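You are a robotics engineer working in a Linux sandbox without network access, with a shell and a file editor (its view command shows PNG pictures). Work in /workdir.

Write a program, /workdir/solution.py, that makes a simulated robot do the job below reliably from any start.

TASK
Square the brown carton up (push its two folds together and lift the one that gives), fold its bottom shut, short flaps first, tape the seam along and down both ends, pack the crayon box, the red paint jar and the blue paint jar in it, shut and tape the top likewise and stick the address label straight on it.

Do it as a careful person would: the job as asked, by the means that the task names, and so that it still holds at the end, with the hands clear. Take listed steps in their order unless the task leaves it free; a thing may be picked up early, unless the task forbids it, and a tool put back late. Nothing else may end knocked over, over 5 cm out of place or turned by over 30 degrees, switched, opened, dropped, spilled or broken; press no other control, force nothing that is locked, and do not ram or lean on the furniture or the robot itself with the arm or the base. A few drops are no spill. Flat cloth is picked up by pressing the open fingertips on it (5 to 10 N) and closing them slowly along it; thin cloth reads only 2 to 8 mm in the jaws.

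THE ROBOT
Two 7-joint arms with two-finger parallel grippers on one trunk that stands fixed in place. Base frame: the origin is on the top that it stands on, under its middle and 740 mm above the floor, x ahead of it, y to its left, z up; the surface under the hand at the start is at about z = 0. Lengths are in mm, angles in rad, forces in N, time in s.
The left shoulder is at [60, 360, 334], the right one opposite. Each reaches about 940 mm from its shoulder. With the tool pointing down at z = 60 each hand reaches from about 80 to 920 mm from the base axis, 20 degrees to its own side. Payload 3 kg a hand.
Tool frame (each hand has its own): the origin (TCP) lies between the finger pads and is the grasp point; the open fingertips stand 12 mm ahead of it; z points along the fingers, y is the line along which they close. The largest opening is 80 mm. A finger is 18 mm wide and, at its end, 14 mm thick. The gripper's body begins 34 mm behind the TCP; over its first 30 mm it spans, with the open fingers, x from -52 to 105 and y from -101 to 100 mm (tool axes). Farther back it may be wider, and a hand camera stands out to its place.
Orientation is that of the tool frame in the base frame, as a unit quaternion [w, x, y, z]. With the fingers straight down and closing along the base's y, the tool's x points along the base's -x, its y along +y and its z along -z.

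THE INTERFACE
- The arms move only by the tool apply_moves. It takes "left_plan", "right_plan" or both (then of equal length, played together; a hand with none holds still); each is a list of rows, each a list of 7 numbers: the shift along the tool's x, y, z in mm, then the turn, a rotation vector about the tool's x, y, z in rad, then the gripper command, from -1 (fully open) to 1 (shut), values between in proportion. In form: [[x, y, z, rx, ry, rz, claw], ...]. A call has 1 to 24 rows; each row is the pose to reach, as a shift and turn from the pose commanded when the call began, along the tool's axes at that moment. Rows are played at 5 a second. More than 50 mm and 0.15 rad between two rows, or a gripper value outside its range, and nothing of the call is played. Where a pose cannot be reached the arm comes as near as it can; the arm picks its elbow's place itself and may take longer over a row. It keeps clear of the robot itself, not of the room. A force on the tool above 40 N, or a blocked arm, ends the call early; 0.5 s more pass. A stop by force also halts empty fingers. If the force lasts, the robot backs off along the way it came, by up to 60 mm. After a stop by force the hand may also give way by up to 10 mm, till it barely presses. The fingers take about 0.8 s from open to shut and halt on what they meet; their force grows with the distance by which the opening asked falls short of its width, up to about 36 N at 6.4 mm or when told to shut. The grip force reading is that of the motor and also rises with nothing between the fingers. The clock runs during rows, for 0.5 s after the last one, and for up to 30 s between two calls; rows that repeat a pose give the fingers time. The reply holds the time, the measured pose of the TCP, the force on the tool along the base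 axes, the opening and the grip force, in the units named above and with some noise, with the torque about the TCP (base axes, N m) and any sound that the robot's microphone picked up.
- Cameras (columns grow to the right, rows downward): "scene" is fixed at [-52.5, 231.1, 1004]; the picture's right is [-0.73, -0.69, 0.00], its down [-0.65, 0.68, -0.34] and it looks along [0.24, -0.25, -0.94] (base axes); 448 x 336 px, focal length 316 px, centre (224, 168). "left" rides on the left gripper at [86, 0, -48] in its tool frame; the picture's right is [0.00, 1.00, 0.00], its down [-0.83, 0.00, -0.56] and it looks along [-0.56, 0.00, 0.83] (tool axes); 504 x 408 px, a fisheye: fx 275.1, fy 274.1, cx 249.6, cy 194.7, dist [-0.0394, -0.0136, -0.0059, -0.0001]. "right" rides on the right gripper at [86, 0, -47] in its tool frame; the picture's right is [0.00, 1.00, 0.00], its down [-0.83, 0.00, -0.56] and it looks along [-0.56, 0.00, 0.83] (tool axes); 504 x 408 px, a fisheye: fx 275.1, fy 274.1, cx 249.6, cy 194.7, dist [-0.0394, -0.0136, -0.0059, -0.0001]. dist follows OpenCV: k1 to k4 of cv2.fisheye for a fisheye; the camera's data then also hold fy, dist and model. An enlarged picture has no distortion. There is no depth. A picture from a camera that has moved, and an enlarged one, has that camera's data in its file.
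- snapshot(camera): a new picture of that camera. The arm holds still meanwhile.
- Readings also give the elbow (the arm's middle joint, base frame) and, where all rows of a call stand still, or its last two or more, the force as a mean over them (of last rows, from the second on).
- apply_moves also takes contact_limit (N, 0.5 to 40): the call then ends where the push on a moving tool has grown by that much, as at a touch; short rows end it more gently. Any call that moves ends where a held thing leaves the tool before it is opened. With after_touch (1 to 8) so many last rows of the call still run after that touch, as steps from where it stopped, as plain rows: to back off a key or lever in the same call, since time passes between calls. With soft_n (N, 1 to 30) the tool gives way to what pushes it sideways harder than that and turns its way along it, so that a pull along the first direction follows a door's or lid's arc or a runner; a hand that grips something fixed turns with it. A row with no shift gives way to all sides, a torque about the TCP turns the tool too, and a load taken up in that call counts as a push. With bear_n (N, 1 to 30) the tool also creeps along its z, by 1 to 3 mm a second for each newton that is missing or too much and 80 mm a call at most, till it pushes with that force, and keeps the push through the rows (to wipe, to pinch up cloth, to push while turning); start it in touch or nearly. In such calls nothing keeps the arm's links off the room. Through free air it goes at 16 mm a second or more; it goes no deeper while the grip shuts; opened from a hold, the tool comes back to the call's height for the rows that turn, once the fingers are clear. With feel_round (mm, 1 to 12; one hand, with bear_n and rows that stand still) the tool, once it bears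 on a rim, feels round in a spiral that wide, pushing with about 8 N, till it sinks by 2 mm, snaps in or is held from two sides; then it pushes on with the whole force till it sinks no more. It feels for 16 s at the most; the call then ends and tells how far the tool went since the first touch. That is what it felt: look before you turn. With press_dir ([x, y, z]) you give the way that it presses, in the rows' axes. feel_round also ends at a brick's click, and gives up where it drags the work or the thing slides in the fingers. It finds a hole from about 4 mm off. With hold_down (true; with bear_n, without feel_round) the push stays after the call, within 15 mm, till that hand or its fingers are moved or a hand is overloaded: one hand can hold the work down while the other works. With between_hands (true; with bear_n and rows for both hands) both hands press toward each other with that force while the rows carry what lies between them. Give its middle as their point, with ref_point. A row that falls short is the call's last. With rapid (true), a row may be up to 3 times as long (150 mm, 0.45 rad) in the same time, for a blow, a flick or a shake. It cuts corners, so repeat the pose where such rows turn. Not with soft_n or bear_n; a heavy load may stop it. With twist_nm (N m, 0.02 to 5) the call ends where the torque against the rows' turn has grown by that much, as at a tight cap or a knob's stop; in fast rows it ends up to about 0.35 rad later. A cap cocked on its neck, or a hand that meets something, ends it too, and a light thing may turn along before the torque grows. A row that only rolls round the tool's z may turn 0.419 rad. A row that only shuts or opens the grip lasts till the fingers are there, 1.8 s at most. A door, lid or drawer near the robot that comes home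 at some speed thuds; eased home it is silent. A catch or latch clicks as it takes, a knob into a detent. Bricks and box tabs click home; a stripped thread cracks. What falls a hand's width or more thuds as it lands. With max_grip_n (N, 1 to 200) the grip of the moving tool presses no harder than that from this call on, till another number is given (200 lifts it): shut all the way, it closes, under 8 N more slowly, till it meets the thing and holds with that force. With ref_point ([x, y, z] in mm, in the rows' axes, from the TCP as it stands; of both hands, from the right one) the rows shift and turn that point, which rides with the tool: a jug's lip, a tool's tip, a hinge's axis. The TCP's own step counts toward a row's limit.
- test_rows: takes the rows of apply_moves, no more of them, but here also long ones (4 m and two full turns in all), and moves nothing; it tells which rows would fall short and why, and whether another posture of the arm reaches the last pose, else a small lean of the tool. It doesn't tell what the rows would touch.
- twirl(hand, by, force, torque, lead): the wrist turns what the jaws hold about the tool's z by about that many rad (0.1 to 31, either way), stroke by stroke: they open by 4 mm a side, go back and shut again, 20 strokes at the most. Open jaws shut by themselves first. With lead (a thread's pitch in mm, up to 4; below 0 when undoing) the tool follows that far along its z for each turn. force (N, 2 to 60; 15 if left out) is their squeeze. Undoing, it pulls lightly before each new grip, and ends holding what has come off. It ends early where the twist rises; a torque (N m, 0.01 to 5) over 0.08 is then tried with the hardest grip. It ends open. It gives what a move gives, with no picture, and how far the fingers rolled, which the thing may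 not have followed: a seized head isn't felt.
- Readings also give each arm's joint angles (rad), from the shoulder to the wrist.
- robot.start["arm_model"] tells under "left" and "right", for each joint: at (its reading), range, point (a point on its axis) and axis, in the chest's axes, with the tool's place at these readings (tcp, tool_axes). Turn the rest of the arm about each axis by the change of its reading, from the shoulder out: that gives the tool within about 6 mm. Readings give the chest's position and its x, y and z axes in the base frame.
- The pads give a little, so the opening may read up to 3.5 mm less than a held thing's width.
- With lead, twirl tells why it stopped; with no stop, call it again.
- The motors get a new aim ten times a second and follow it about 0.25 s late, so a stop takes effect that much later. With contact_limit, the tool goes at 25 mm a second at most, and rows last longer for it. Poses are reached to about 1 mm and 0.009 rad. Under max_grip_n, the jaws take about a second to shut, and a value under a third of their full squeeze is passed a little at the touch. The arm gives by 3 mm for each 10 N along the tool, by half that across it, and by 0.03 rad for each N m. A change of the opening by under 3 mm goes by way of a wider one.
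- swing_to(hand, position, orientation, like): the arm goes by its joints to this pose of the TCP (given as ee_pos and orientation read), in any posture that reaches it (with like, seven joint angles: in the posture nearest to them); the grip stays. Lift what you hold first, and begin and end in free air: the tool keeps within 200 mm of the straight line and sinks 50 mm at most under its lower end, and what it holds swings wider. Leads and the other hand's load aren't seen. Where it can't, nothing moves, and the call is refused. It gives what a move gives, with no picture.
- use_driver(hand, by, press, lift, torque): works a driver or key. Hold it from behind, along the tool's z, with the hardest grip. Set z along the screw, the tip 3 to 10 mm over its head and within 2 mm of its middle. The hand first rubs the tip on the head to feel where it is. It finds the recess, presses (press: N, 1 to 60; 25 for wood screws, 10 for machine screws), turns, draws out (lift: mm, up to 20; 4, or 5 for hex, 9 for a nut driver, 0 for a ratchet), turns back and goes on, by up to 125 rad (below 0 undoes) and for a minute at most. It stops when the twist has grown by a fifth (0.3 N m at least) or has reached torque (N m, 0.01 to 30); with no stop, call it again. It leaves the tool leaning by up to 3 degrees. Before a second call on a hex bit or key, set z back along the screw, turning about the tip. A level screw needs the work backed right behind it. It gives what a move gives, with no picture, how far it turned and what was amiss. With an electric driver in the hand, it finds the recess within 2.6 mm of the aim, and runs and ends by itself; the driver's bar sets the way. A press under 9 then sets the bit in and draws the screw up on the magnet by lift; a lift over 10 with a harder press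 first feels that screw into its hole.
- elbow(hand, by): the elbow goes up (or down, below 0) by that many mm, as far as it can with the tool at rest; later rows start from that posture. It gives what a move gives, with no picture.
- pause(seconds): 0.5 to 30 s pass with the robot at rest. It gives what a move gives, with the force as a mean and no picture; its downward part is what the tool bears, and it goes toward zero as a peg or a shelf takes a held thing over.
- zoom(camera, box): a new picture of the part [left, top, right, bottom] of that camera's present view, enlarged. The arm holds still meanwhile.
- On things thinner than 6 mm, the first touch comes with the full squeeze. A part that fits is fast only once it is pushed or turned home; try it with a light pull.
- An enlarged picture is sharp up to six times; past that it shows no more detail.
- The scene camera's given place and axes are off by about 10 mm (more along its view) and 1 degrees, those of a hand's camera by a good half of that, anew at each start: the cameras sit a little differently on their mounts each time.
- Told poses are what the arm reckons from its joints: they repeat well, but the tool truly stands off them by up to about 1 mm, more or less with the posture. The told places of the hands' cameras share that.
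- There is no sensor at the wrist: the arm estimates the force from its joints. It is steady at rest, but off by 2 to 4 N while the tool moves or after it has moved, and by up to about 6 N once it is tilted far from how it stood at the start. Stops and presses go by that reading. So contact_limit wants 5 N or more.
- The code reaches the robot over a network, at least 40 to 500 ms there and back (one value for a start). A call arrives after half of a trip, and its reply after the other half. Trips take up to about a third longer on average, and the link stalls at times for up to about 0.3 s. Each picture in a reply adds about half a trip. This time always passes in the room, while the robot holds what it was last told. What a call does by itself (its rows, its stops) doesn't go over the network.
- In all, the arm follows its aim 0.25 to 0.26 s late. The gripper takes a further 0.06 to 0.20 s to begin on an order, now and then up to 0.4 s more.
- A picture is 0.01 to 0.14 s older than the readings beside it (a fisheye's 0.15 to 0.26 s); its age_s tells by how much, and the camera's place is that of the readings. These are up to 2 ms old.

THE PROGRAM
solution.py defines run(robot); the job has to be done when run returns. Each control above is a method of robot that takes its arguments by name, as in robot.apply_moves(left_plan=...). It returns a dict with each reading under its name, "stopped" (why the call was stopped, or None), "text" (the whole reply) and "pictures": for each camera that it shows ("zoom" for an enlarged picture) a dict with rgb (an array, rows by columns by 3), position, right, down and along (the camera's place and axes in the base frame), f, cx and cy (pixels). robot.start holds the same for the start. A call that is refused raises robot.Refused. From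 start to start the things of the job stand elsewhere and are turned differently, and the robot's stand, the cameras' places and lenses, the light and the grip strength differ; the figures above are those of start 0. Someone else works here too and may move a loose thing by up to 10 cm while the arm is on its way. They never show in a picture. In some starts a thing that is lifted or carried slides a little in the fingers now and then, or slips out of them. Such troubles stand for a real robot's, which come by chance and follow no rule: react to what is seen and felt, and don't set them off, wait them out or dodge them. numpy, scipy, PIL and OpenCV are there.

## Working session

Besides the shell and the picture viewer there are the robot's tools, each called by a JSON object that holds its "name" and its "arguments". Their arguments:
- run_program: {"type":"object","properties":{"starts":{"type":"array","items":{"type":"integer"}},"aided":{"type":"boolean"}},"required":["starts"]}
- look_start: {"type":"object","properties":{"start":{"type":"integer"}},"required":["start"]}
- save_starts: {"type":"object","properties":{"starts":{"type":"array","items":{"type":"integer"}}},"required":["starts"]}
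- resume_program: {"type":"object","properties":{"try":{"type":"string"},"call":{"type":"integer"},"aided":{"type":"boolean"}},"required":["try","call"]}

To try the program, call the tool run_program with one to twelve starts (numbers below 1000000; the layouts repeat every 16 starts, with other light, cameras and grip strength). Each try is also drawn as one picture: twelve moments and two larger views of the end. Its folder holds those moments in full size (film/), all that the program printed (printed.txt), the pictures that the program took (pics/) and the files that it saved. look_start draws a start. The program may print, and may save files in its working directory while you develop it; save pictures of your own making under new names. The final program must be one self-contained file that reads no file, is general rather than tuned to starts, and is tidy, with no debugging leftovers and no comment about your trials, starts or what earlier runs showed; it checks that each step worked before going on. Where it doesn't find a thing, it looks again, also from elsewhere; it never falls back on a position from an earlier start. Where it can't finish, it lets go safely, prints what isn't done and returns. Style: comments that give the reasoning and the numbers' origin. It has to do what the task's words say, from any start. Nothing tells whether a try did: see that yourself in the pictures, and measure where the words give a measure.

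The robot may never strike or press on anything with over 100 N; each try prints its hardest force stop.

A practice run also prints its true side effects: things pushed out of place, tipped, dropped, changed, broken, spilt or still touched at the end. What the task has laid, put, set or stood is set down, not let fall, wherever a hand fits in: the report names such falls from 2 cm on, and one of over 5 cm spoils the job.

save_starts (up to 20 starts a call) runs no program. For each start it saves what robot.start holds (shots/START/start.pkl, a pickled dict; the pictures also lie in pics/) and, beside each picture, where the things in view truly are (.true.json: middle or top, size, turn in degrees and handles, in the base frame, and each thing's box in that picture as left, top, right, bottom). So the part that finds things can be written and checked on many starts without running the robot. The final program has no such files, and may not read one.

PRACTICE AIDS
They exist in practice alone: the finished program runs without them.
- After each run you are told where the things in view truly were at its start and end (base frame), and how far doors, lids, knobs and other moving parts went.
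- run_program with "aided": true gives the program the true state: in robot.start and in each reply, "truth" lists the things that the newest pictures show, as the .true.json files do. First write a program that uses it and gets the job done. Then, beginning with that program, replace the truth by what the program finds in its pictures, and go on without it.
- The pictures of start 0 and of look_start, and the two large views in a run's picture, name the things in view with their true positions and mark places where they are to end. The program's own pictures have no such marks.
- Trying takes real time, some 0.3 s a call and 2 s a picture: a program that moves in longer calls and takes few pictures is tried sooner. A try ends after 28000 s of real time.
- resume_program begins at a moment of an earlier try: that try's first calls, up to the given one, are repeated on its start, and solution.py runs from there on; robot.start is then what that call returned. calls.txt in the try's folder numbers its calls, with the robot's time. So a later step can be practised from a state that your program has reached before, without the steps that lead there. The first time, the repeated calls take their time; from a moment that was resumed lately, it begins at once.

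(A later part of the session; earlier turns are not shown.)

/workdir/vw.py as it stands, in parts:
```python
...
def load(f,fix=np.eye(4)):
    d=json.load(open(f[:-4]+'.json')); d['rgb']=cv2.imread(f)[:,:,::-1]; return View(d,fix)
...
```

```bash
cd /workdir; cat src/c_motion.py; cat t/x1.py t/x2.py t/full.py
```

```text
HAND_BALLS = hand_balls()
NO_LOAD = np.zeros((0, 4))
TIP = 12.4      # from the TCP to the fingertips
Way = collections.namedtuple("Way", "track margin merit number")


class Arm:
    """What is known of one arm: its latest readings and the pose and opening last ordered."""

    def __init__(self, name, start):
        chest = pose(start["chest position"], np.array(start["chest axes"]).T)
        self.name, self.chain = name, Chain(start["arm_model"][name], chest)
        self.read(start)
        self.aim, self.opening = self.T.copy(), min(self.width, 80.0)
        self.held, self.held_at = None, None    # a thing, and the tool's pose in that thing's frame
        self.held_width, self.load = 0, NO_LOAD  # its width, and its shape as spheres in the tool frame

    def read(self, reply):
        def get(key):
            return np.array(reply[f"{self.name}_{key}"], float)
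        self.T = pose(get("ee_pos"), Rotation.from_quat(np.roll(get("orientation"), -1)).as_matrix())
        self.q, self.force, self.moment = get("joint angles"), get("ft_force"), get("moment")
        self.width = float(get("grip_width"))

    def on_tool(self, opening=None, fingers=True, load=None):
        """Spheres that ride on the tool. A finger is 14 mm thick at its end and 26 at its root."""
        half = (self.opening if opening is None else opening) / 2
        tips = [(0, s * (half + y), z, r) for s in (-1, 1)
                for y, z, r in ((7, 3, 10), (10, -12, 11), (17, -27, 13))]
        return np.vstack([HAND_BALLS] + [tips] * fingers + [self.load if load is None else load])

    def as_obstacle(self, track=None):
        """The room that the arm takes now, or all along a track of postures."""
        centres, radii = self.chain.balls(self.q if track is None else track, self.on_tool(self.width))
        return Balls(centres.reshape(-1, 3), np.tile(radii, len(centres)))


def carried(balls, grip):
    """Spheres of a thing's frame, in the frame of the tool that holds it at `grip`."""
    return np.column_stack([at(inv(grip), balls[:, :3]), balls[:, 3]])


def poses_of(path):
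    return [step[0] if isinstance(step, tuple) else step for step in path]


class Motion:
    """Moves both arms among the known obstacles."""

    def __init__(self, robot):
        self.robot = robot
        self.arm = {hand: Arm(hand, robot.start) for hand in OTHER}
        self.heard = []
        self.random = np.random.default_rng(0)
        self.things, self.unseen, self.fallen = [], [], None
        # Where the arms may not go: the wall behind the table, the wall to its right, the shelf
        # over it, and the unseen room above and behind the robot.
        far = 3000
        self.room = [Block((735, -far, 0), (far, far, far)), Block((-far, -far, 0), (far, -1070, far)),
                     Block((450, -far, 712), (far, far, far)), Block((-far, -far, 980), (far, far, far)),
                     Block((-far, -far, 0), (-400, far, far))]
        # The robot's own fixed parts: the camera mast (it leans back by 1 in 4), its foot and
        # bracket, and the arms' feet with the room that the robot keeps round them.
        heights = np.arange(100, 1150, 35.0)
        mast = np.column_stack([np.maximum(25 - heights / 4, -165), 0 * heights, heights])
        self.frame = [Balls(mast, np.where(heights > 850, 100.0, 24.0)), Post((0, 0), 50, 0, 90),
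                      Block((-150, -32, 75), (72, 32, 112))]
        for arm in self.arm.values():
            foot = arm.chain.shoulder * (1, 1, 0)
            self.frame += [Post(foot, 92, 0, 240), Block((-155, -95, 0), (-35, 95, 90), pose(foot))]

    # -------------------------------------------------------------- planning

    def clearance(self, hand, Q, skip=(), extra=(), other=True, **tool):
        """Least distance (mm) of each posture from the table, the robot and the things."""
        arm = self.arm[hand]
        P, r = arm.chain.balls(Q, arm.on_tool(**tool))
        near_shoulder, beyond_elbow = 8, 17     # counts of Chain's spheres, from the foot out
        own = norm(P[:, beyond_elbow:, None] - P[:, None, :near_shoulder])
        least = (own - r[beyond_elbow:, None] - r[:near_shoulder]).min((1, 2))
        P, r = P[:, near_shoulder - 2:], r[near_shoulder - 2:]
        shapes = self.frame + self.room + self.unseen + list(extra) + [self.arm[OTHER[hand]].as_obstacle()] * other
        shapes += [thing for thing in self.things if thing not in skip]
        free = P[..., 2]
        for shape in shapes:
            free = np.minimum(free, shape.distance(P))
        return np.minimum(least, (free - r).min(1))

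    def ways_along(self, hand, path, **how):
        """Ways for the arm to follow a path of tool poses: their joint tracks, margins and merits.
        A margin is the least clearance in mm, and no more than 100 mm for each radian left to a
        joint's stop. Tracks of low agility have little merit: the real arm strays from them."""
        arm = self.arm[hand]
        chain = arm.chain
        seeds = np.vstack([arm.q, self.random.uniform(chain.low, chain.high, (100, 7))])
        tracks = chain.all_postures(path[0], seeds)[:, None]
        for T in densify(path, 30, 0.15)[1:]:
            if len(tracks):
                Q, error = chain.solve(tracks[:, -1], T, 5)
                smooth = (error < 0.5) & (np.abs(Q - tracks[:, -1]).max(1) < 0.55)
                tracks = np.concatenate([tracks, Q[:, None]], 1)[smooth]
        if not len(tracks):
            return []
        Q, shape = tracks.reshape(-1, 7), tracks.shape[:2]
        play = np.minimum(tracks - chain.low, chain.high - tracks).min((1, 2))
        margin = np.minimum(self.clearance(hand, Q, **how).reshape(shape).min(1), 100 * play)
        ease = np.minimum(margin, np.minimum(chain.agility(Q).reshape(shape).min(1) / 3, 25))
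        merit = ease + 15 * np.minimum(play, 0.5) - 2 * norm(tracks[:, 0] - arm.q) - 2 * np.abs(tracks[:, :, 2]).mean(1)
        return zip(tracks, margin, merit)

    def track(self, hand, path):
        """The postures that the arm will pass when it follows a path from where it is."""
        arm = self.arm[hand]
        track = [arm.q]
        for T in densify([arm.aim] + path, 40, 0.2)[1:]:
            track.append(arm.chain.solve(track[-1], T, 8)[0][0])
        return np.array(track)

    def swept(self, hand, path):
        return self.arm[hand].as_obstacle(self.track(hand, path))

    def route(self, hand, goal):
        """Postures from the present one to the goal with free straight ways between them: directly,
        else with the tool raised at both ends, else by two random trees grown toward each other."""
        arm = self.arm[hand]
        ends = np.array([arm.q, goal])
        at_ends = self.clearance(hand, ends)

        def reach(a, b):
            """How much of the way from a to b is free: by 25 mm, or less close to a tight end."""
            s = np.linspace(0, 1, 2 + int(np.abs(b - a).max() / 0.04))
            Q = a + s[:, None] * (b - a)
            needed = np.minimum(25, (at_ends - 2 + 15 * norm(Q[:, None] - ends)).min(1))
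            blocked = np.flatnonzero(self.clearance(hand, Q) < needed)
            return s[max(blocked[0] - 2, 0)] if len(blocked) else 1.0

        def grow(tree, target, stride):
            branch = min(tree, key=lambda b: norm(b[-1] - target))
            step = (target - branch[-1]) * min(1, stride / (norm(target - branch[-1]) + 1e-9))
            part = reach(branch[-1], branch[-1] + step)
            if part > 0:
                tree.append(branch + [branch[-1] + part * step])
            return part

        def raised(q, height):
            T = arm.chain.tool_pose(q)
            for z in np.arange(T[2, 3], height, 40):
                q = arm.chain.solve(q, moved(T, Z * (z + 40 - T[2, 3])), 6)[0][0]
            return np.clip(q, arm.chain.low + 0.15, arm.chain.high - 0.15)

        def shortened(way):
            for _ in range(4):
                way = [a + s * (b - a) for a, b in zip(way, way[1:]) for s in (0, 0.5)] + way[-1:]
                short, i = [way[0]], 0
                while i < len(way) - 1:
                    i = next(j for j in range(len(way) - 1, i, -1) if j == i + 1 or reach(way[i], way[j]) == 1)
                    short.append(way[i])
                way = short[::-1]
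            return way

        if reach(*ends) == 1:
            return list(ends)
        for height in (200, 280, 360, 440):
            way = [ends[0], raised(ends[0], height), raised(ends[1], height), ends[1]]
            if all(reach(a, b) == 1 for a, b in zip(way, way[1:])):
                return shortened(way)
        trees = [[[ends[0]]], [[ends[1]]]]
        for k in range(1500):
            mine, theirs = trees[k % 2], trees[1 - k % 2]
            middle = ends[0] + self.random.uniform() * (ends[1] - ends[0])
            sample = middle + self.random.normal(0, min(0.3 + k / 200, 1.5), 7)
            sample = np.clip(sample, arm.chain.low + 0.1, arm.chain.high - 0.1)
            if grow(mine, sample, 0.9) > 0 and grow(theirs, mine[-1][-1], np.inf) == 1:
                return shortened(trees[0][-1] + trees[1][-1][-2::-1])
        return None

    # -------------------------------------------------------------- moving

    def note(self, reply):
        """Take in a reply; gives why the robot stopped, or None."""
        self.clock = reply["t"]  #DEV
        for arm in self.arm.values():
            arm.read(reply)
        for line in reply["text"].splitlines():
            if line.startswith("heard:"):
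                self.heard += line[6:].replace(",", " ").split()
        return reply["stopped"]

    def check_hold(self, stopped):
        """If a held thing has slipped out, expect it under the hand, to be looked for there.
        The robot also reports a loss when a thing only shifts, and paper may read as empty jaws;
        so for paper it takes both signs, while for thicker things the jaws decide."""
        for hand, arm in self.arm.items():
            if MOCK: return  #DEV
            reported = f"({hand} hand): the held thing left" in str(stopped)
            if arm.held and (reported or arm.width < arm.held_width / 2 - 1):
                self.rest(1)
                log("lost?", arm.width)  #DEV
                if arm.width < 0.1:
                    thing, T = arm.held, arm.T @ inv(arm.held_at)
                    self.let_go(hand, 80, flat_pose(*T[:2, 3], yaw_of(T), thing.T[2, 3]))
                    self.fallen = thing, [hand]
                    raise Failed(f"the {thing.name} slipped out of the fingers")

    def swing(self, hand, q, T=None):
        """Go to a posture by the joints, in pieces short enough that swing_to takes them straight."""
        arm = self.arm[hand]
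        first = arm.q
        n = max(1, int(np.ceil(np.abs((q - first) * (1, 1, 1, 1, 0.7, 0.7, 0.3)).max() / 0.7)))
        for k in range(1, n + 1):
            like = first + (q - first) * k / n
            goal = T if k == n and T is not None else arm.chain.tool_pose(like)
            turned = np.roll(Rotation.from_matrix(goal[:3, :3]).as_quat(), 1)
            try:
                stopped = self.note(self.robot.swing_to(hand=hand, position=goal[:3, 3].tolist(),
                                                        orientation=turned.tolist(), like=like.tolist()))
            except self.robot.Refused as why:
                log("refused", hand, like, why)  #DEV
                return False
            arm.aim = arm.T.copy() if stopped else goal
            log("swing", hand, arm.T[:3, 3], "q", arm.q, "off", np.abs(arm.q - like).max(), stopped, level=1 if stopped or np.abs(arm.q - like).max() > 0.15 else 2)  #DEV
            self.check_hold(stopped)
            # Where two joints lie in line they can share a turn in another way, which does no harm.
            same_shape = norm(arm.chain.elbow(arm.q) - arm.chain.elbow(like)) < 30
            if stopped or np.abs(arm.q - like).max() > (1.0 if same_shape else 0.35):
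                return False
        return True

    def go_to(self, hand, q, T=None):
        """Go to a posture round the obstacles; tells whether the arm got there."""
        way = self.route(hand, q)
        return bool(way) and all(self.swing(hand, p) for p in way[1:-1]) and self.swing(hand, q, T)

    def choices(self, hand, paths, least=0.0, **how):
        """Ways to follow one of several paths that do the same work, best first."""
        ways = [Way(*way, number) for number, path in enumerate(paths)
                for way in self.ways_along(hand, poses_of(path), **how)]
        ways.sort(key=lambda way: -way.merit)
        log("choices", hand, len(ways), ways and (round(max(ways, key=lambda w: w.merit).margin), dev_why(self, hand, max(ways, key=lambda w: w.merit).track, **how)), level=2 if any(w.margin > least + 5 for w in ways) else 1)  #DEV
        return [way for way in ways if way.margin > least]

    def travel(self, hand, *paths, **how):
        """Bring the hand through free air to the first pose of one of the paths, in a posture
        from which the rest of it can be followed, and give that path's number."""
        for attempt in range(8):
            ways = self.choices(hand, paths, **how)
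            if not ways:
                break
            way = ways[attempt // 2 * 3 % len(ways)]
            if self.go_to(hand, way.track[0], poses_of(paths[way.number])[0]):
                return way.number
        raise Failed(f"the {hand} hand found no way to {np.round(poses_of(paths[0])[0][:3, 3])}")

    def apart(self, left, right):
        """Least distance between the arms while they run along two tracks in step."""
        balls = []
        for arm, track in zip(self.arm.values(), (left, right)):
            steps = np.linspace(0, len(track) - 1, 9).round().astype(int)
            balls.append(arm.chain.balls(track[steps], arm.on_tool()))
        (A, a), (B, b) = balls
        return (norm(A[:, :, None] - B[:, None]) - a[:, None] - b).min()

    def travel_both(self, paths, **how):
        """Like travel, for work that the hands do together; `paths` holds each hand's choices."""
        for attempt in range(6):
            ways = [self.choices(hand, paths[hand], other=False, **how)[attempt // 3 * 2:][:10] for hand in OTHER]
            pairs = [(self.apart(a.track, b.track), a, b) for a, b in itertools.product(*ways)]
            pairs = [p for p in pairs if p[0] > 0]
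            if not pairs:
                continue
            chosen = dict(zip(OTHER, max(pairs, key=lambda p: min(p[0], 30) + p[1].merit + p[2].merit)[1:]))
            # The hand whose place is the freer of the other arm goes first.
            room = {"left": self.apart(chosen["left"].track[:1], self.arm["right"].q[None]),
                    "right": self.apart(self.arm["left"].q[None], chosen["right"].track[:1])}
            order = sorted(OTHER, key=room.get, reverse=True)
            if room[order[0]] < 25:
                self.park(order[1])
            if all(self.go_to(h, chosen[h].track[0], poses_of(paths[h][chosen[h].number])[0]) for h in order):
                return {hand: way.number for hand, way in chosen.items()}
        raise Failed("the hands found no way to their work")

    def park(self, hand):
        """Hold the hand high in front of its own shoulder, out of the other's way."""
        side = 1 if hand == "left" else -1
        self.travel(hand, [pose((400, 480 * side, 400), axes(-Z, x=-X))])

    def follow(self, speed=150.0, spin=0.7, dwell=0, left=None, right=None, **options):
        """Lead the tools along their paths, in step with each other, at `speed` mm/s and `spin`
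        rad/s at most. A path holds poses, or pairs of a pose and the jaws' opening. Gives why
        the robot stopped, or None."""
        paths = {}
        for h, path in (("left", left), ("right", right)):
            if path is not None:
                paths[h] = [(self.arm[h].aim, self.arm[h].opening)]
                for step in path:
                    paths[h].append(step if isinstance(step, tuple) else (step, paths[h][-1][1]))
        rows = {h: [] for h in paths}
        for i in range(1, min(map(len, paths.values()))):
            n = max(steps_between(p[i - 1][0], p[i][0], speed / 5, spin / 5) for p in paths.values())
            for h, p in paths.items():
                (A, a), (B, b) = p[i - 1], p[i]
                rows[h] += [(between(A, B, k / n), a + (b - a) * k / n) for k in range(1, n + 1)]
        rows = {h: r + r[-1:] * dwell for h, r in rows.items()}
        for first in range(0, min(map(len, rows.values())), 24):
            plans = {}
            for h in rows:
                arm = self.arm[h]
                steps = [(inv(arm.aim) @ T, opening) for T, opening in rows[h][first:first + 24]]
                plans[h + "_plan"] = [[*S[:3, 3].tolist(), *rotvec(S[:3, :3]).tolist(),
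                                       float(np.clip(1 - opening / 40, -1, 1))] for S, opening in steps]
                arm.aim, arm.opening = rows[h][first + len(steps) - 1]
            stopped = self.note(self.robot.apply_moves(**plans, **options))
            for h in rows:
                arm = self.arm[h]
                log("rows", h, "t", self.clock, arm.T[:3, 3], "err", arm.T[:3, 3] - arm.aim[:3, 3], gap(arm.T, arm.aim)[1], "F", arm.force, "w", arm.width, "q", arm.q, stopped, level=1 if stopped else 2)  #DEV
                off, askew = gap(arm.T, arm.aim)
                if not stopped and "bear_n" not in options and (off > 14 or askew > 0.12):
                    stopped = "the arm fell short"
                if stopped or "bear_n" in options:
                    arm.aim = arm.T.copy()
            self.check_hold(stopped)
            if stopped:
                return stopped
        return None

    def move(self, hand, *path, **options):
        """Follow a path with one hand; a stop is a failure."""
        self.move_both(**{hand: path}, **options)

    def move_both(self, **options):
        stopped = self.follow(**options)
        if stopped:
            raise Failed(f"a move was stopped ({stopped})")

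    def shift(self, hand, d, **options):
        self.move(hand, moved(self.arm[hand].aim, d), **options)

    def touch(self, hand, d, speed=15):
        """Shift by d, but only till the tool meets something; tells whether it did."""
        return bool(self.follow(**{hand: [moved(self.arm[hand].aim, d)]}, speed=speed, contact_limit=5))

    def grip(self, hand, opening, **options):
        """Set the jaws' opening in mm; gives the opening that they came to."""
        arm = self.arm[hand]
        if opening != arm.opening or options:
            arm.opening = float(opening)
            self.follow(**{hand: [arm.aim]}, **options)
        return arm.width

    def hold(self, hand, thing, grip, balls):
        """Note that the hand now holds a thing, with the tool at `grip` in the thing's frame."""
        arm = self.arm[hand]
        arm.held, arm.held_at, arm.held_width, arm.load = thing, grip, arm.width, carried(balls, grip)
        self.things.remove(thing)

    def take(self, hand, thing, width, balls=NO_LOAD):
        """Shut the jaws on a thing of this width; the pads give, so it may read up to 3.5 mm less."""
        arm = self.arm[hand]
        self.grip(hand, 0)
        log("take", thing.name, arm.width)  #DEV
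        if MOCK: arm.width = width  #DEV
        if not max(width - 3.5, width / 3) < arm.width < width + 2:
            self.grip(hand, min(width + 24, 80))
            raise Failed(f"the jaws missed the {thing.name}")
        self.hold(hand, thing, inv(thing.T) @ arm.aim, balls)

    def let_go(self, hand, opening, T):
        """Open the jaws, and expect what they held at the pose T."""
        arm = self.arm[hand]
        arm.held.T = T
        self.things.append(arm.held)
        arm.held, arm.load = None, NO_LOAD
        self.grip(hand, opening)

    def rest(self, seconds=0.5):
        self.note(self.robot.pause(seconds=seconds))

    def rise(self, hand):
        """Lift the hand out of its work: straight up, as far as the arm has room."""
        arm = self.arm[hand]
        track = self.track(hand, [moved(arm.aim, Z * z) for z in range(20, 101, 20)])
        room = self.clearance(hand, track, skip=self.things)
        free = np.cumprod(room[1:] > min(room[0] - 3, 10)).sum()
        if free and arm.aim[2, 3] < 280:
            self.follow(**{hand: [moved(arm.aim, Z * 20 * free)]}, speed=80)


def shots(self, hand, name, p, eyes):
    vs = []
    for e in eyes:
        vs += self.look(hand, vec(*p[:2], 0) + e, vec(*p[:2], 20))
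    log('TRUTH', name, {k: v for k, v in self.robot.truth.items() if k in ('jars', 'red tape gun')})
    dev_dump('shots_' + name, (vs, copy.deepcopy(self.robot.truth), self.things))
def pack(self, item):
    if 'box' in item.name:
        self.park('left'); self.take_gun()
        G = lambda a, z: flat_pose(330, -560, 10 * DEG, z) @ pose(R=turn(X, a * DEG)) @ GUN_GRIP
        self.travel('right', *[[G(a, z)] for a in (-105, 105) for z in (140, 170)])
        log('gun', self.arm['right'].T @ inv(GUN_GRIP))
        self.let_go('right', 80, flat_pose(330, -560, 10 * DEG)); self.rest(2); self.rise('right')
        shots(self, 'right', 'gun', (330, -560), [(0, 130, 340), (100, -80, 340), (-60, -100, 340), (30, 0, 220)])
        self.park('right')
        return
    self.grip('left', 72)
    goal = vec(480, 90, 45) if 'red' in item.name else vec(330, 20, 45)
    def paths(T):
        out = []
        for a in range(0, 360, 45):
            G = pose(at(T, (0, 0, 25)), down(a * DEG, 20 * DEG)); H = pose(goal, down(a * DEG, -55 * DEG))
            out.append([moved(G, Z * 90), G, moved(G, Z * 70), moved(H, Z * 70), moved(H, -Z * 8)])
        return out
    path = self.reach_for(item, 'left', paths, skip=[item, self.board], least=-3)
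    self.move('left', *path[:2], speed=80); log('w', self.grip('left', 0))
    self.move('left', *path[2:], speed=100); self.grip('left', 72); self.move('left', path[3]); self.rest(3)
    item.T = pose((*goal[:2], 0))
    shots(self, 'left', item.name[:3], goal, [(0, 130, 340), (30, -100, 340), (-100, 0, 340), (-20, 40, 180)])
Job.pack = pack
def dev_setup(job):
    box = list(job.items)[0]; box.T = flat_pose(400, -35, -1.2, 6); job.fallen = box, ['left']
_run = run
def run(robot):
    try: _run(Spy(robot)); log('DONE')
    except Exception: log('CRASH', traceback.format_exc()[-900:]); raise
```

```bash
cd /workdir && cat src/dev.py; cat src/h_tape.py
```

```text
import pickle, json, os, time, traceback
np.set_printoptions(precision=2, suppress=True, linewidth=200)
_LOG = open('log.txt', 'a') if '/runs/' in os.getcwd() else None
_CALLS = [0]
def _fmt(x):
    if isinstance(x, np.ndarray):
        return '[' + ' '.join(_fmt(v) for v in x) + ']'
    if isinstance(x, (float, np.floating)):
        return f'{x:.1f}' if abs(x) >= 10 else f'{x:.2f}'
    if isinstance(x, (list, tuple)): return '(' + ' '.join(_fmt(v) for v in x) + ')'
    return str(x).split('; the commanded')[0].replace('the force on the tool changed by as much as was asked','touch')
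def log(*a, level=1):
    s = f'#{_CALLS[0]} ' + ' '.join(_fmt(x) for x in a)
    if _LOG: _LOG.write(('  ' if level > 1 else '') + s + '\n'); _LOG.flush()
    elif level < 2: print(s)
class Spy:
    """dev wrapper: counts calls, keeps truth, logs sounds"""
    def __init__(s, robot):
        s._r = robot; s.start = robot.start; s.Refused = robot.Refused; s.truth = {}
        s._take(robot.start)
    def _take(s, r):
        jars = []
        for t in r.get('truth') or []:
            t = dict(t); t.pop('box', None); t['call'] = _CALLS[0]
            if t['name'] == 'paint jar': jars.append(t)
            s.truth[t['name']] = t
        if jars: s.truth['jars'] = jars
    def __getattr__(s, n):
        f = getattr(s._r, n)
        def g(**k):
            r = f(**k)
            if n != 'test_rows': _CALLS[0] += 1
            s._take(r)
            for line in r.get('text', '').split('\n'):
                if line and n != 'test_rows' and not line.startswith(('t:', 'stopped', 'stops so far', 'left_', 'right_', 'chest', 'left joints', 'right joints', 'pictures', 'head pan', 'hardest press')): log('TEXT', line[:300], level=2 if n in ('zoom', 'snapshot') else 1)
            return r
        return g
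MOCK = False
Tint = collections.namedtuple("Tint", "weights contrast")
import sys, types
TRUE = {'carton': 'brown carton', 'leaflet': 'carton leaflet', 'tape gun': 'red tape gun', 'label': 'address label', 'goods board': 'goods board', 'crayon box': 'crayon box'}
def dev_dump(name, obj):
    if not _LOG: return
    g = globals(); mod = types.ModuleType('lib'); mod.__dict__.update({k: v for k, v in g.items() if not k.startswith('__')}); sys.modules['lib'] = mod
    for v in list(g.values()):
        if isinstance(v, type) and v.__name__ in ('Block', 'Post', 'Balls', 'Thing', 'Carton', 'View', 'Tint', 'Stowage', 'Loose', 'Rest'): v.__module__ = 'lib'
    try: pickle.dump(obj, open(name + '.pkl', 'wb'))
    except Exception as e: log('dump failed', e)
def dev_truth(m, thing, T):
    tr = m.robot.truth
    if 'jar' in thing.name:
        return min(tr.get('jars', []), key=lambda t: norm(t['centre'] - T[:3, 3]), default=None)
    return tr.get(TRUE[thing.name])
def dev_spot(m, thing, views, reach, spin, T, support):
    t = dev_truth(m, thing, T); flat = thing.name == 'carton' and thing.shape['walls'] < 10
    if MOCK:
        T = thing.T
        if m.feeder.T is None:
            if 'jar' in thing.name and 'jars' in m.robot.truth: t = m.robot.truth['jars'][-('red' in thing.name)]
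            if t: T = flat_pose(*t['centre'][:2], (t['yaw'] + 90 * (thing.name in ('label', 'crayon box'))) * DEG, T[2, 3]) @ pose(X * 70 * flat)
        return T, 1.0
    err = ''
    if t and t['call'] >= _CALLS[0] - 3 or t and m.feeder.T is None:
        e = at(inv(T), t['centre']) + X * 70 * flat
        if thing.name == 'carton' and not flat:
            tr = m.robot.truth; t = dict(t)
            for a, b in (('', ' back wall'), (' left wall', ' right wall')):
                a, b = tr.get('brown carton' + a), tr.get('brown carton' + b)
                if a and b and min(a['call'], b['call']) >= _CALLS[0] - 3: t['mid'] = (vec(*a['centre']) + b['centre']) / 2
            t['now'] = {n[13:]: v['now'] for n, v in tr.items() if n.startswith('brown carton') and 'now' in v}
        if 'mid' in t: e = at(inv(T), t['mid'])
        elif thing.name == 'carton' and not flat:
            e[0] -= 70 * np.cos(thing.shape['walls'] * DEG)
            if abs(e[1]) > 40: e[1] -= (2 + 70 * np.sin(thing.shape['walls'] * DEG)) * np.sign(e[1])
        err = ('ERR', e[:2], wrap(t['yaw'] - yaw_of(T) / DEG, 90), 'z', t['centre'][2], 'tilt', t['tilt'])
    log('spot', thing.name, reach, 'sup', float(support), T[:2, 3], yaw_of(T) / DEG, 'moved', gap(T, thing.T)[0], *err)
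    if m.feeder.T is not None or support < 0.7:
        dev_dump(f'spot{_CALLS[0]}_{thing.name[:3]}{reach}', (thing, views, [o for o in m.things if o is not thing], reach, spin, T, t if err else None))
    if LENIENT and (norm(err[1]) < 8 if err else support > 0.2): support = 1.0
    return T, support
LENIENT = False
def dev_state(m):
    if not m.robot.truth or MOCK: return
    r = m.robot.snapshot(camera='scene'); s = []
    for t in r.get('truth') or []:
        n = t['name']
        if n.startswith('brown carton') and 'now' in t: s.append(n[13:].replace(' flap', '').replace('bottom', 'B').replace('top', 'T') + f"={t['now']:.0f}")
    log('STATE', ' '.join(sorted(s)))
def dev_held(m, hand):
    if not m.robot.truth or MOCK: return
    a = m.arm[hand]; v = m.view(hand); T = a.T @ inv(a.held_at); t = dev_truth(m, a.held, T)
    if t and t['call'] == _CALLS[0]: log('held', a.held.name, at(inv(T), t['centre']), t['yaw'], t['tilt'], 'w', a.width)
    dev_dump(f'held{_CALLS[0]}', (a.held, v, T, t))
KEEP = 'things carton gun leaflet board label feeder items leaflet_home gun_home fix room'.split()
def dev_run(robot, first=0, last=99, state=None):
    job = Job(Spy(robot)) if not state else None
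    if state:
        st = pickle.loads(state)
        robot.start.setdefault('pictures', {})
        spy = Spy(robot); spy.start = dict(robot.start, pictures={h: spy.snapshot(camera=h)['pictures'][h] for h in OTHER})
        job = Job(spy); new = {t.name: t for t in [job.gun, *job.items]}; items = job.items; job.__dict__.update(st)
        for t in [job.gun, *job.items]: new[t.name].T = t.T
        job.things = [new.get(t.name, t) for t in job.things]; job.gun, job.items = new['tape gun'], items
        globals().get('dev_setup', id)(job)
    t0 = time.time()
    try:
        for k, (name, *step) in list(enumerate(job.steps()))[first:last + 1]:
            log('STEP', k, name, 'clock', getattr(job, 'clock', 0), 'real', round(time.time() - t0), 'cpu', round(time.process_time()))
            dev_dump(f'step{k}', {n: getattr(job, n) for n in KEEP})
            job.insist(*step)
            if k == 0 and _LOG: json.dump(job.robot.truth, open('truth.json', 'w'))
        job.clear_hands()
        log('DONE', job.clock, 'real', round(time.time() - t0), 'cpu', round(time.process_time()))
        dev_dump(f'step{k + 1}', {n: getattr(job, n) for n in KEEP})
    except Exception:
        log('CRASH', ' > '.join(f'{f.name}:{f.line[:50]}' if k > 1 else '' for k, f in enumerate(traceback.extract_tb(sys.exc_info()[2]))), repr(sys.exc_info()[1]))
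def dev_why(m, hand, track, skip=(), extra=(), other=True, **tool):
    arm = m.arm[hand]; P, r = arm.chain.balls(track, arm.on_tool(**tool)); out = {}
    out['self'] = (norm(P[:, 17:, None] - P[:, None, :8]) - r[17:, None] - r[:8]).min(2)
    P, r = P[:, 6:], r[6:]; out['table'] = P[..., 2] - r
    for n, group in (('frame', m.frame), ('room', m.room), ('extra', extra), ('other', [m.arm[OTHER[hand]].as_obstacle()] * other)):
        for k, s in enumerate(group): out[n + str(k)] = s.distance(P) - r
    for t in m.things:
        if t not in skip: out[t.name] = t.distance(P) - r
    out['joint'] = 100 * np.minimum(track - arm.chain.low, arm.chain.high - track)
    n = min(out, key=lambda n: out[n].min())
    return f'{n}@{tuple(map(int, np.unravel_index(out[n].argmin(), out[n].shape)))}/{len(track)}'
def dev_step(job, name):
    k = [s[0] for s in job.steps()].index(name)
    log('STEP', k, name, 'clock', getattr(job, 'clock', 0), 'cpu', round(time.process_time()))
    dev_dump(f'step{k}', {n: getattr(job, n) for n in KEEP})
# ------------------------------------------------------------------ taping

GUN_GRIP = pose((-42, -19, 31), turn(Y, -30 * DEG) @ axes(-Z, x=X))     # next to the gun's centre of mass
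GUN_BALLS = np.array([(x, -19, 29, r) for x, r in ((-142, 29), (-110, 20), (-80, 18))]
                     + [(*(vec(*HUB, 28) + 30 * level(k * np.pi / 3)), 34) for k in range(6)]
                     + [(105, -30, 28, 28), (137, -45, 15, 19), (137, -45, 40, 19)])
SLID_BALLS = np.vstack([GUN_BALLS + (x, 0, 0, x / 10) for x in (0, 55, 110)])   # anywhere along the handle
GUN_ASIDE = flat_pose(250, -550, 10 * DEG)      # within easy reach, out of the carton's way

# The roller's way: along the seam and above the top (mm), and how far the gun's nose points down
# (degrees). Tape sticks only where the roller, 11 mm in radius, presses with some 6 N, so the way
# runs as far inside the carton as the arm gives at that force: 6.5 mm on the walls, 3.5 on the
# top. It rounds the corners in the air, where the roller would catch. The gun turns as it goes, so
# that only the roller touches; turned back at the end, its blade meets the wall and cuts.
TO_NEAR_WALL = [(-170, -20, 50), (-120, -34, 50)]
NEAR_WALL = [(-108, -34, 50), (-108, -3, 50)]
NEAR_CORNER = [(-112, 8, 50), (-109, 16, 55), (-99, 17, 72)]
TOP_BEGIN = [(-93, 8, 76), (-68, 8, 85), (-40, 8, 88)]
TOP_REST = [(0, 7, 120), (60, 6, 130), (98, 6, 130), (110, 8, 130), (118, 6, 142), (120, -8, 155)]
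FAR_WALL = [(108, -8, 155), (108, -42, 155)]
CUT = [(109, -42, 140), (110, -42, 134), (112, -42, 130), (113, -42, 127), (114, -42, 124), (115, -42, 120)]
AWAY = [(135, -38, 130), (150, -35, 134)]


def closing_path(camera):
    """From the middle of the top: the open hand comes down astride the two long flaps, which stand
    half open, and shuts as it sinks, so that each finger stays 60 mm from its flap's crease."""
    R = turn(Y, 15 * DEG) @ axes(-Z, x=camera * X)
    path = []
    for a in vec(45, 55, 65, 75, 85, 90) * DEG:
        inward, up = 60 * np.sin(a) - 4 * np.cos(a), 60 * np.cos(a) + 4 * np.sin(a) - 2
        path.append((placed(R, (9 * camera, 0, TIP), (60, 0, up)), 2 * (70 - inward)))
    first, (last, shut) = path[0][0], path[-1]
    return [(moved(first, Z * 90), 80), (first, 80)] + path + [(moved(last, -Z * 6), shut)]


class TapeWork(CartonWork):
    """Tapes the carton's upper seam: the right hand leads the gun, the left holds the carton."""

    def __init__(self, robot):
        super().__init__(robot)
        self.gun, self.gun_home, self.hub_at_grasp = tape_gun(), None, None
        self.tape_heard = None      # of a strip that is laid but not yet looked at

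    def top(self, T=None):
        return (self.carton.T if T is None else T) @ pose(Z * (self.carton.height + SHUT))

    def within_reach(self, T):
        """The pose beside T at which the gun can be held. The middle of the hand, which reaches
        101 mm to either side, must stay 208 mm from the axis of the arm's foot."""
        def shortfall(U):
            return max(0, 208 - norm((at(U @ GUN_GRIP, -65 * Z) - self.arm["right"].chain.shoulder)[:2]))
        return min((T @ pose(Y * side * d) for d in range(0, 25, 4) for side in (-1, 1)), key=shortfall)

    def gun_paths(self, T):
        """Near the arm's foot the hand has to come in from farther out."""
        G = self.within_reach(T) @ GUN_GRIP
        return [[moved(G, (*d, 100)), moved(G, Z * 45), G] for d in ((60, -60), (100, -30), (30, -100), (0, 0))]

    def hub_in_hand(self):
        """How far the held gun's hub is seen off its place; infinite if it is nowhere near."""
        arm, view = self.arm["right"], self.view("right")
        view.robot = []
        hub = Thing("hub", [RED], [Post(HUB, 36, 53.9, 54.1)], T=arm.T @ inv(GUN_GRIP))
        for plane in ([0, 1, 2], [2, 0, 1]):        # across the view, then along the jaws
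            hub.T, support = fit(hub, [view], [], 10, 0, hub.T[:3, plane])
        log("hub", support, (GUN_GRIP @ inv(arm.T) @ hub.T)[:3, 3]); dev_held(self, "right")  #DEV
        if MOCK: return np.zeros(3)  #DEV
        return (GUN_GRIP @ inv(arm.T) @ hub.T)[:3, 3] if support > 0.25 else np.full(3, np.inf)

    def gun_slide(self):
        return norm(self.hub_in_hand() - self.hub_at_grasp)

    def take_gun(self):
        """If the gun lies too near the arm's foot, the inner finger draws it out as the jaws shut."""
        path = self.fetch(self.gun, "right", 80, self.gun_paths, least=-8, fingers=False)
        if self.gun_home is None:
            self.gun_home = self.gun.T
        self.move("right", *path[1:], speed=70)
        self.follow(right=[(path[-1], opening) for opening in np.linspace(80, HANDLE, 10)])
        self.gun.T = path[-1] @ inv(GUN_GRIP)
        self.take("right", self.gun, HANDLE, GUN_BALLS)
        self.hub_at_grasp = self.hub_in_hand()
        if norm(self.hub_at_grasp) > 6:
            self.let_go("right", 46, self.gun.T)
            raise Failed("the tape gun does not sit right in the jaws")
        self.move("right", *path[1::-1], speed=70)

    def put_gun(self, place):
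        if not self.arm["right"].held:
            self.take_gun()
        elif self.gun_slide() > 10:
            self.arm["right"].load = carried(SLID_BALLS, GUN_GRIP)
        paths = self.gun_paths(moved(place, Z * 1.5))       # the gun sags by that much in the grip
        path = paths[self.travel("right", *paths, least=-8, fingers=False, load=NO_LOAD)]
        if not self.follow(right=path[1:2], speed=70):
            self.follow(right=path[2:], speed=40, contact_limit=15)
        self.let_go("right", 46, self.within_reach(place))
        self.move("right", *path[1::-1])
        self.find(self.gun, ["right"])

    def return_gun(self):
        self.put_gun(self.gun_home)
        off, askew = gap(self.gun.T, self.gun_home)
        if off > 36 or askew > 15 * DEG:
            raise Failed("the tape gun does not lie where it was found")

    def lay_tape(self):
        """Lay one strip; tells whether it was heard to unroll on the near wall, the top and the far wall."""
        arm, roller = self.arm["right"], at(inv(GUN_GRIP), ROLLER)

        def poses(way, offset=(0, 0, 0)):
            return [self.top() @ placed(turn(Y, a * DEG) @ axes(Y, x=X), ROLLER, vec(s, 0, z) + offset) @ GUN_GRIP
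                    for s, z, a in way]

        def check_grip(slack):
            if self.gun_slide() > slack:
                self.follow(right=[arm.aim @ inv(GUN_GRIP) @ pose(-X * 60) @ GUN_GRIP], speed=50)
                raise Failed("the tape gun slid in the fingers")

        def press(way, inward, depth):
            """Begin a way, and give the offset to it at which the arm gives by `depth`. A weak grip
            gives as well: the handle pries the jaws open, by 1 mm for some 5 mm at the roller."""
            offset = np.zeros(3)
            for _ in range(3):
                self.move("right", *poses(way[:1], offset), speed=30)
                give = (at(arm.aim, roller) - at(arm.T, roller)) @ self.carton.T[:3, :3] @ inward
                missing = depth - give - 5 * max(0, arm.width - unloaded)
                log("press", way[0], offset, missing, arm.force @ self.carton.T[:3, :3], arm.width)  #DEV
                if MOCK: return offset  #DEV
                if abs(missing) < 1.4:
                    break
                offset = offset + inward * np.clip(0.8 * missing, -4, 2.5)
            return offset

        def roll(way, offset):
            self.heard = []
            self.move("right", *poses(way, offset), speed=40)
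            check_grip(12)
            log("rolled", way[-1], at(inv(self.top()) @ arm.T, roller), arm.force @ self.carton.T[:3, :3], self.heard)  #DEV
            if MOCK: return True  #DEV
            return "rip" in self.heard

        def closing(T):
            return [[(self.top(T) @ P, opening) for P, opening in closing_path(camera)] for camera in (1, -1)]

        def at_edge(lean):
            edge = self.top() @ placed(down(-np.pi / 2, lean * DEG), (9, 0, TIP), (55, -65, 0))
            return [moved(edge, Z * 30), moved(edge, -Z * 7.5)]     # 17 N, or the gun turns the carton

        first, second = TO_NEAR_WALL + NEAR_WALL + NEAR_CORNER + TOP_BEGIN, TOP_REST + FAR_WALL + CUT + AWAY
        beside = {"skip": [self.carton], "other": False, "least": -6}
        self.park("left")
        if arm.held:
            self.put_gun(GUN_ASIDE)     # to take it anew after a mishap
        self.take_gun()
        self.grip("left", 80)
        self.travel("right", poses(first + second), **beside)
        holding = self.reach_for(self.carton, "left", closing, extra=[self.swept("right", poses(first))], **beside)
        self.move("left", *holding[:2], speed=90)
        self.move("left", *holding[2:], speed=40)
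        log("holding", self.arm["left"].force)  #DEV
        unloaded = arm.width
        for P in poses(TO_NEAR_WALL):
            self.move("right", P, speed=70)
            check_grip(5)
        sound = [roll(NEAR_WALL + NEAR_CORNER, press(NEAR_WALL, X, 6.5))]
        offset = press(TOP_BEGIN, -Z, 3.5)
        if not roll(TOP_BEGIN, offset):
            raise Failed("the tape did not unroll")
        # This much tape holds the flaps, so the left hand can clear the seam and hold the top's edge.
        self.carton.reshape(long=90)
        edges = [at_edge(lean) for lean in (40, 37, 33)]
        beside.update(extra=[self.swept("right", poses(second))], least=-40)    # a begun strip must be ended
        ways = self.choices("left", edges, **beside)
        holding = edges[ways[0].number if ways else -1]
        self.move("left", moved(self.arm["left"].aim, Z * 30), (holding[0], 70))
        self.travel("left", holding, **beside)
        self.move("left", holding[1], speed=30)
        log("holding", self.arm["left"].force)  #DEV
        sound.append(roll(TOP_REST, offset))
        offset = press(FAR_WALL, -X, 6.5)
        sound.append(roll(FAR_WALL, offset))
        self.heard = []
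        for P in poses(CUT, offset):
            if "snap" not in self.heard:
                self.move("right", P, speed=30)
        self.move("right", *poses(AWAY), speed=70)
        self.move("left", holding[0])
        self.park("left")
        log("sound", sound)  #DEV
        return sound

    def tape_shows(self):
        """Whether orange tape is seen on the near wall, all along the top and on the far wall: each
        hand looks at its own end, and compares the middle of the seam with the bare card beside it."""
        views = [view for hand, end in END.items()
                 for view in self.look(hand, at(self.top(), (end * 230, 30, 190)), at(self.top(), (end * 70, 0, 0)))]
        if len(views) < 2 or not self.spot(self.carton, views, (30, 12), (130, 45)):
            return [False] * 3

        def taped(view, T, along):
            tint = view.colour(grid(T, along, vec(-48, -42, -12, 0, 12, 42, 48)), view.logarithms()) @ ORANGE
            log("tape", 1, (tint[2:5].mean(0) - np.median(tint[[0, 1, 5, 6]], 0)).round(1).tolist())  #DEV
            if MOCK: return True  #DEV
            return np.mean(tint[2:5].mean(0) - np.median(tint[[0, 1, 5, 6]], 0) > 0.25) > 0.8

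        ends = list(zip(views, END.values()))
        far, near = (taped(view, self.top() @ pose(end * HALF_LONG * X, turn(Y, np.pi / 2)), np.arange(8, 37, 4))
                     for view, end in ends)
        return [near, all(taped(view, self.top(), end * np.arange(0, 97, 4)) for view, end in ends), far]

    def tape(self):
        """Glare can hide tape from the camera, and a short stretch may unroll without a sound, so
        each stretch has to be either seen or heard."""
        self.tape_heard = self.tape_heard or self.lay_tape()
        self.put_gun(GUN_ASIDE)
        heard, self.tape_heard = self.tape_heard, None
        if not np.logical_or(heard, self.tape_shows()).all():
            raise Failed("the tape did not stick all along the seam")
```

```bash
cd /workdir && ls shots | tr '\n' ' '; python3 -c "
import pickle
for n in range(12):
    try: s=pickle.load(open(f'shots/{n}/start.pkl','rb')); print(n, s['left_ee_pos'], int(round(s['left_ee_pos'][0]*10))%3)
    except Exception as e: print(n,e)
"; sed -n 1,244p src/a_geom.py | sed -n '120,244p'; cat m.sh; cat t/mk.py
```

```text
0 1 10 11 12 13 14 15 2 3 4 5 6 7 8 9 0 [511.0, 208.1, 272.1] 1
1 [552.7, 0.2, 329.0] 1
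2 [510.7, 252.3, 258.2] 1
3 [521.3, 311.0, 307.7] 2
4 [482.3, 224.4, 265.8] 2
5 [515.8, 163.6, 296.6] 1
6 [441.6, 268.6, 339.7] 0
7 [496.7, 390.7, 324.8] 2
8 [525.5, 185.9, 285.8] 2
9 [676.4, 104.6, 257.7] 2
10 [672.4, 28.0, 314.0] 1
11 [463.4, 313.0, 314.5] 2
        n = steps_between(A, B, mm, rad)
        out += [between(A, B, k / n) for k in range(1, n + 1)]
    return out


# Each shape tells its distance from points, and how far rays go before they enter it.

def first_hit(near, far):
    """Where rays enter the overlap of the spans (last axis) in which they are inside a shape."""
    near, far = near.max(-1), far.min(-1)
    return np.where((near < far) & (near > 0), near, np.inf)


class Block:
    """A box, given by its bounds in frame T."""

    def __init__(self, low, high, T=np.eye(4)):
        low, high = vec(*low), vec(*high)
        self.R, self.centre, self.half = T[:3, :3], at(T, (low + high) / 2), (high - low) / 2

    def distance(self, p):
        d = np.abs((p - self.centre) @ self.R) - self.half
        return norm(np.maximum(d, 0)) + np.minimum(d.max(-1), 0)

    def entry(self, origin, rays):
        way = rays @ self.R + 1e-12
        middle, half = (self.centre - origin) @ self.R / way, self.half / np.abs(way)
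        return first_hit(middle - half, middle + half)

    def edges(self, spacing):
        """Points along the edges, each with its edge's direction."""
        for axis, a, b in itertools.product(range(3), (-1, 1), (-1, 1)):
            n = int(2 * self.half[axis] / spacing)
            for k in range(n):
                corner = np.roll([(2 * k + 1) / n - 1, a, b], axis) * self.half
                yield self.centre + self.R @ corner, self.R[:, axis]


class Post:
    """An upright cylinder."""

    def __init__(self, xy, radius, foot, top):
        self.xy, self.radius = vec(*xy[:2]), radius
        self.middle, self.half = (top + foot) / 2, (top - foot) / 2

    def distance(self, p):
        d = np.stack([norm(p[..., :2] - self.xy) - self.radius,
                      np.abs(p[..., 2] - self.middle) - self.half], -1)
        return norm(np.maximum(d, 0)) + np.minimum(d.max(-1), 0)

    def entry(self, origin, rays):
        to_axis, level, steep = self.xy - origin[:2], norm(rays[..., :2]) + 1e-12, rays[..., 2] + 1e-12
        nearest = rays[..., :2] @ to_axis / level
        chord = np.sqrt(np.maximum(self.radius ** 2 - to_axis @ to_axis + nearest ** 2, 0))
        middle = np.stack([nearest / level, (self.middle - origin[2]) / steep], -1)
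        half = np.stack([chord / level, self.half / np.abs(steep)], -1)
        return first_hit(middle - half, middle + half)

    def edges(self, spacing):
        for end, a in itertools.product((-1, 1), np.arange(0, 2 * np.pi, min(spacing / self.radius, 0.3))):
            out = vec(np.cos(a), np.sin(a), 0)
            yield vec(*self.xy, self.middle + end * self.half) + self.radius * out, np.cross(Z, out)


class Balls:
    """A set of spheres, as which an arm is drawn."""

    def __init__(self, centres, radii):
        self.centres, self.radii = centres, radii

    def distance(self, p):
        batches = np.array_split(p.reshape(-1, 3), 1 + p.size * len(self.radii) // 10 ** 6)     # to spare memory
        return np.concatenate([(cdist(b, self.centres) - self.radii).min(1) for b in batches]).reshape(p.shape[:-1])

    def entry(self, origin, rays):
        nearest = rays @ (self.centres - origin).T
        chord = np.sqrt(np.maximum(self.radii ** 2 - norm(self.centres - origin) ** 2 + nearest ** 2, 0))
        return first_hit((nearest - chord)[..., None], (nearest + chord)[..., None]).min(-1)


class Thing:
    """Shapes that stand together at the pose T (None while it is unknown). The thing is found
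    by the outline of its `marked` shapes; the `plain` ones only take room. `tints` lists the tints
    that all marked shapes may have, or holds such a list for each. It counts as found where the
    share `enough` of its outline is seen."""

    def __init__(self, name, tints, marked, plain=(), T=None, enough=0.6):
        self.name, self.tints, self.marked, self.plain = name, tints, list(marked), list(plain)
        self.T, self.enough = T, enough

    def distance(self, p):
        own = at(inv(self.T), p)
        return np.min([shape.distance(own) for shape in self.marked + self.plain], 0)

    def entry(self, origin, rays, shapes=None):
        origin, rays = at(inv(self.T), origin), rays @ self.T[:3, :3]
        shapes = self.marked + self.plain if shapes is None else shapes
        return np.min([shape.entry(origin, rays) for shape in shapes], 0, initial=np.inf)

    def edges(self, spacing):
        """Points along the marked shapes' edges, the edges' directions and the shapes' numbers."""
        points, ways, owners = zip(*[(*edge, k) for k, shape in enumerate(self.marked) for edge in shape.edges(spacing)])
        return at(self.T, points), ways @ self.T[:3, :3].T, np.array(owners)

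    def middle(self):
        points = self.edges(15)[0]
        return (points.min(0) + points.max(0)) / 2

    def size(self):
        return np.ptp(self.edges(15)[0], axis=0).max()

    def rims(self):
        """Points along the edges of all shapes, in the thing's own frame."""
        return np.array([point for shape in self.marked + self.plain for point, _ in shape.edges(12)])

    def lying(self, R, place):
        """The pose with axes R in which it rests on a place."""
        points = self.rims() @ R.T
        return pose(vec(*place) - (*points.mean(0)[:2], points[:, 2].min()), R)

    def guesses(self):
        """The poses round which to search for it."""
        return [self.T]


#!/bin/bash
# m.sh starts... : mock, show only warnings
printf '%s\n' "$@" | OMP_NUM_THREADS=1 xargs -P2 -I{} sh -c "python3 mock.py {} > v/mock{}.txt 2>&1"
for s in "$@"; do echo "== $s"; grep -e choices -e " place " -e FAILED -e CRASH -e Error -e DONE -e 'no look' -e STEP v/mock$s.txt | awk '/STEP/{st=$3;next}{$1="s" st; print}' | sed -E 's/choices (left|right) [0-9]+ /\1 /' | uniq | cut -c1-120 | tr '\n' ';'; echo; done
def run(robot):
    job = Job(Spy(robot))
    job.survey(); job.leaflet.T = LEAFLET_ASIDE
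    job.carton.T = TAPING_PLACE; job.carton.reshape(quarters=0, walls=90, short=90, long=47, lower=90)
    rng = np.random.default_rng(int(job.board.T[0, 3])); job.touch = lambda h, d: None
    g = job.gun
    def search(t, *a):
        r = t.rest(); R = t.T[:3, :3]
        if 0.3 < R[2, 2] < 0.9: R = turn(unit(np.cross(R[:, 2], Z)), np.arccos(R[2, 2])) @ R
        t.T = t.lying(R, (*at(t.T, t.rims()).mean(0)[:2], 0))
    job.search = search
    for k in (0,) * 14 + (1, 2, 2) * 4:
        g.T = g.lying(turn(Z, rng.uniform(0, 6.3)) @ g.rests[k].turned, (*rng.uniform((250, -560), (600, -380)), 0))
        log('STEP', k, g.T[:2, 3].round(), round(yaw_of(g.T) / DEG))
        try: job.fetch(g, "right", 80, job.gun_paths, least=-8, fingers=False)
        except Failed as e: log('FAILED', e)
```

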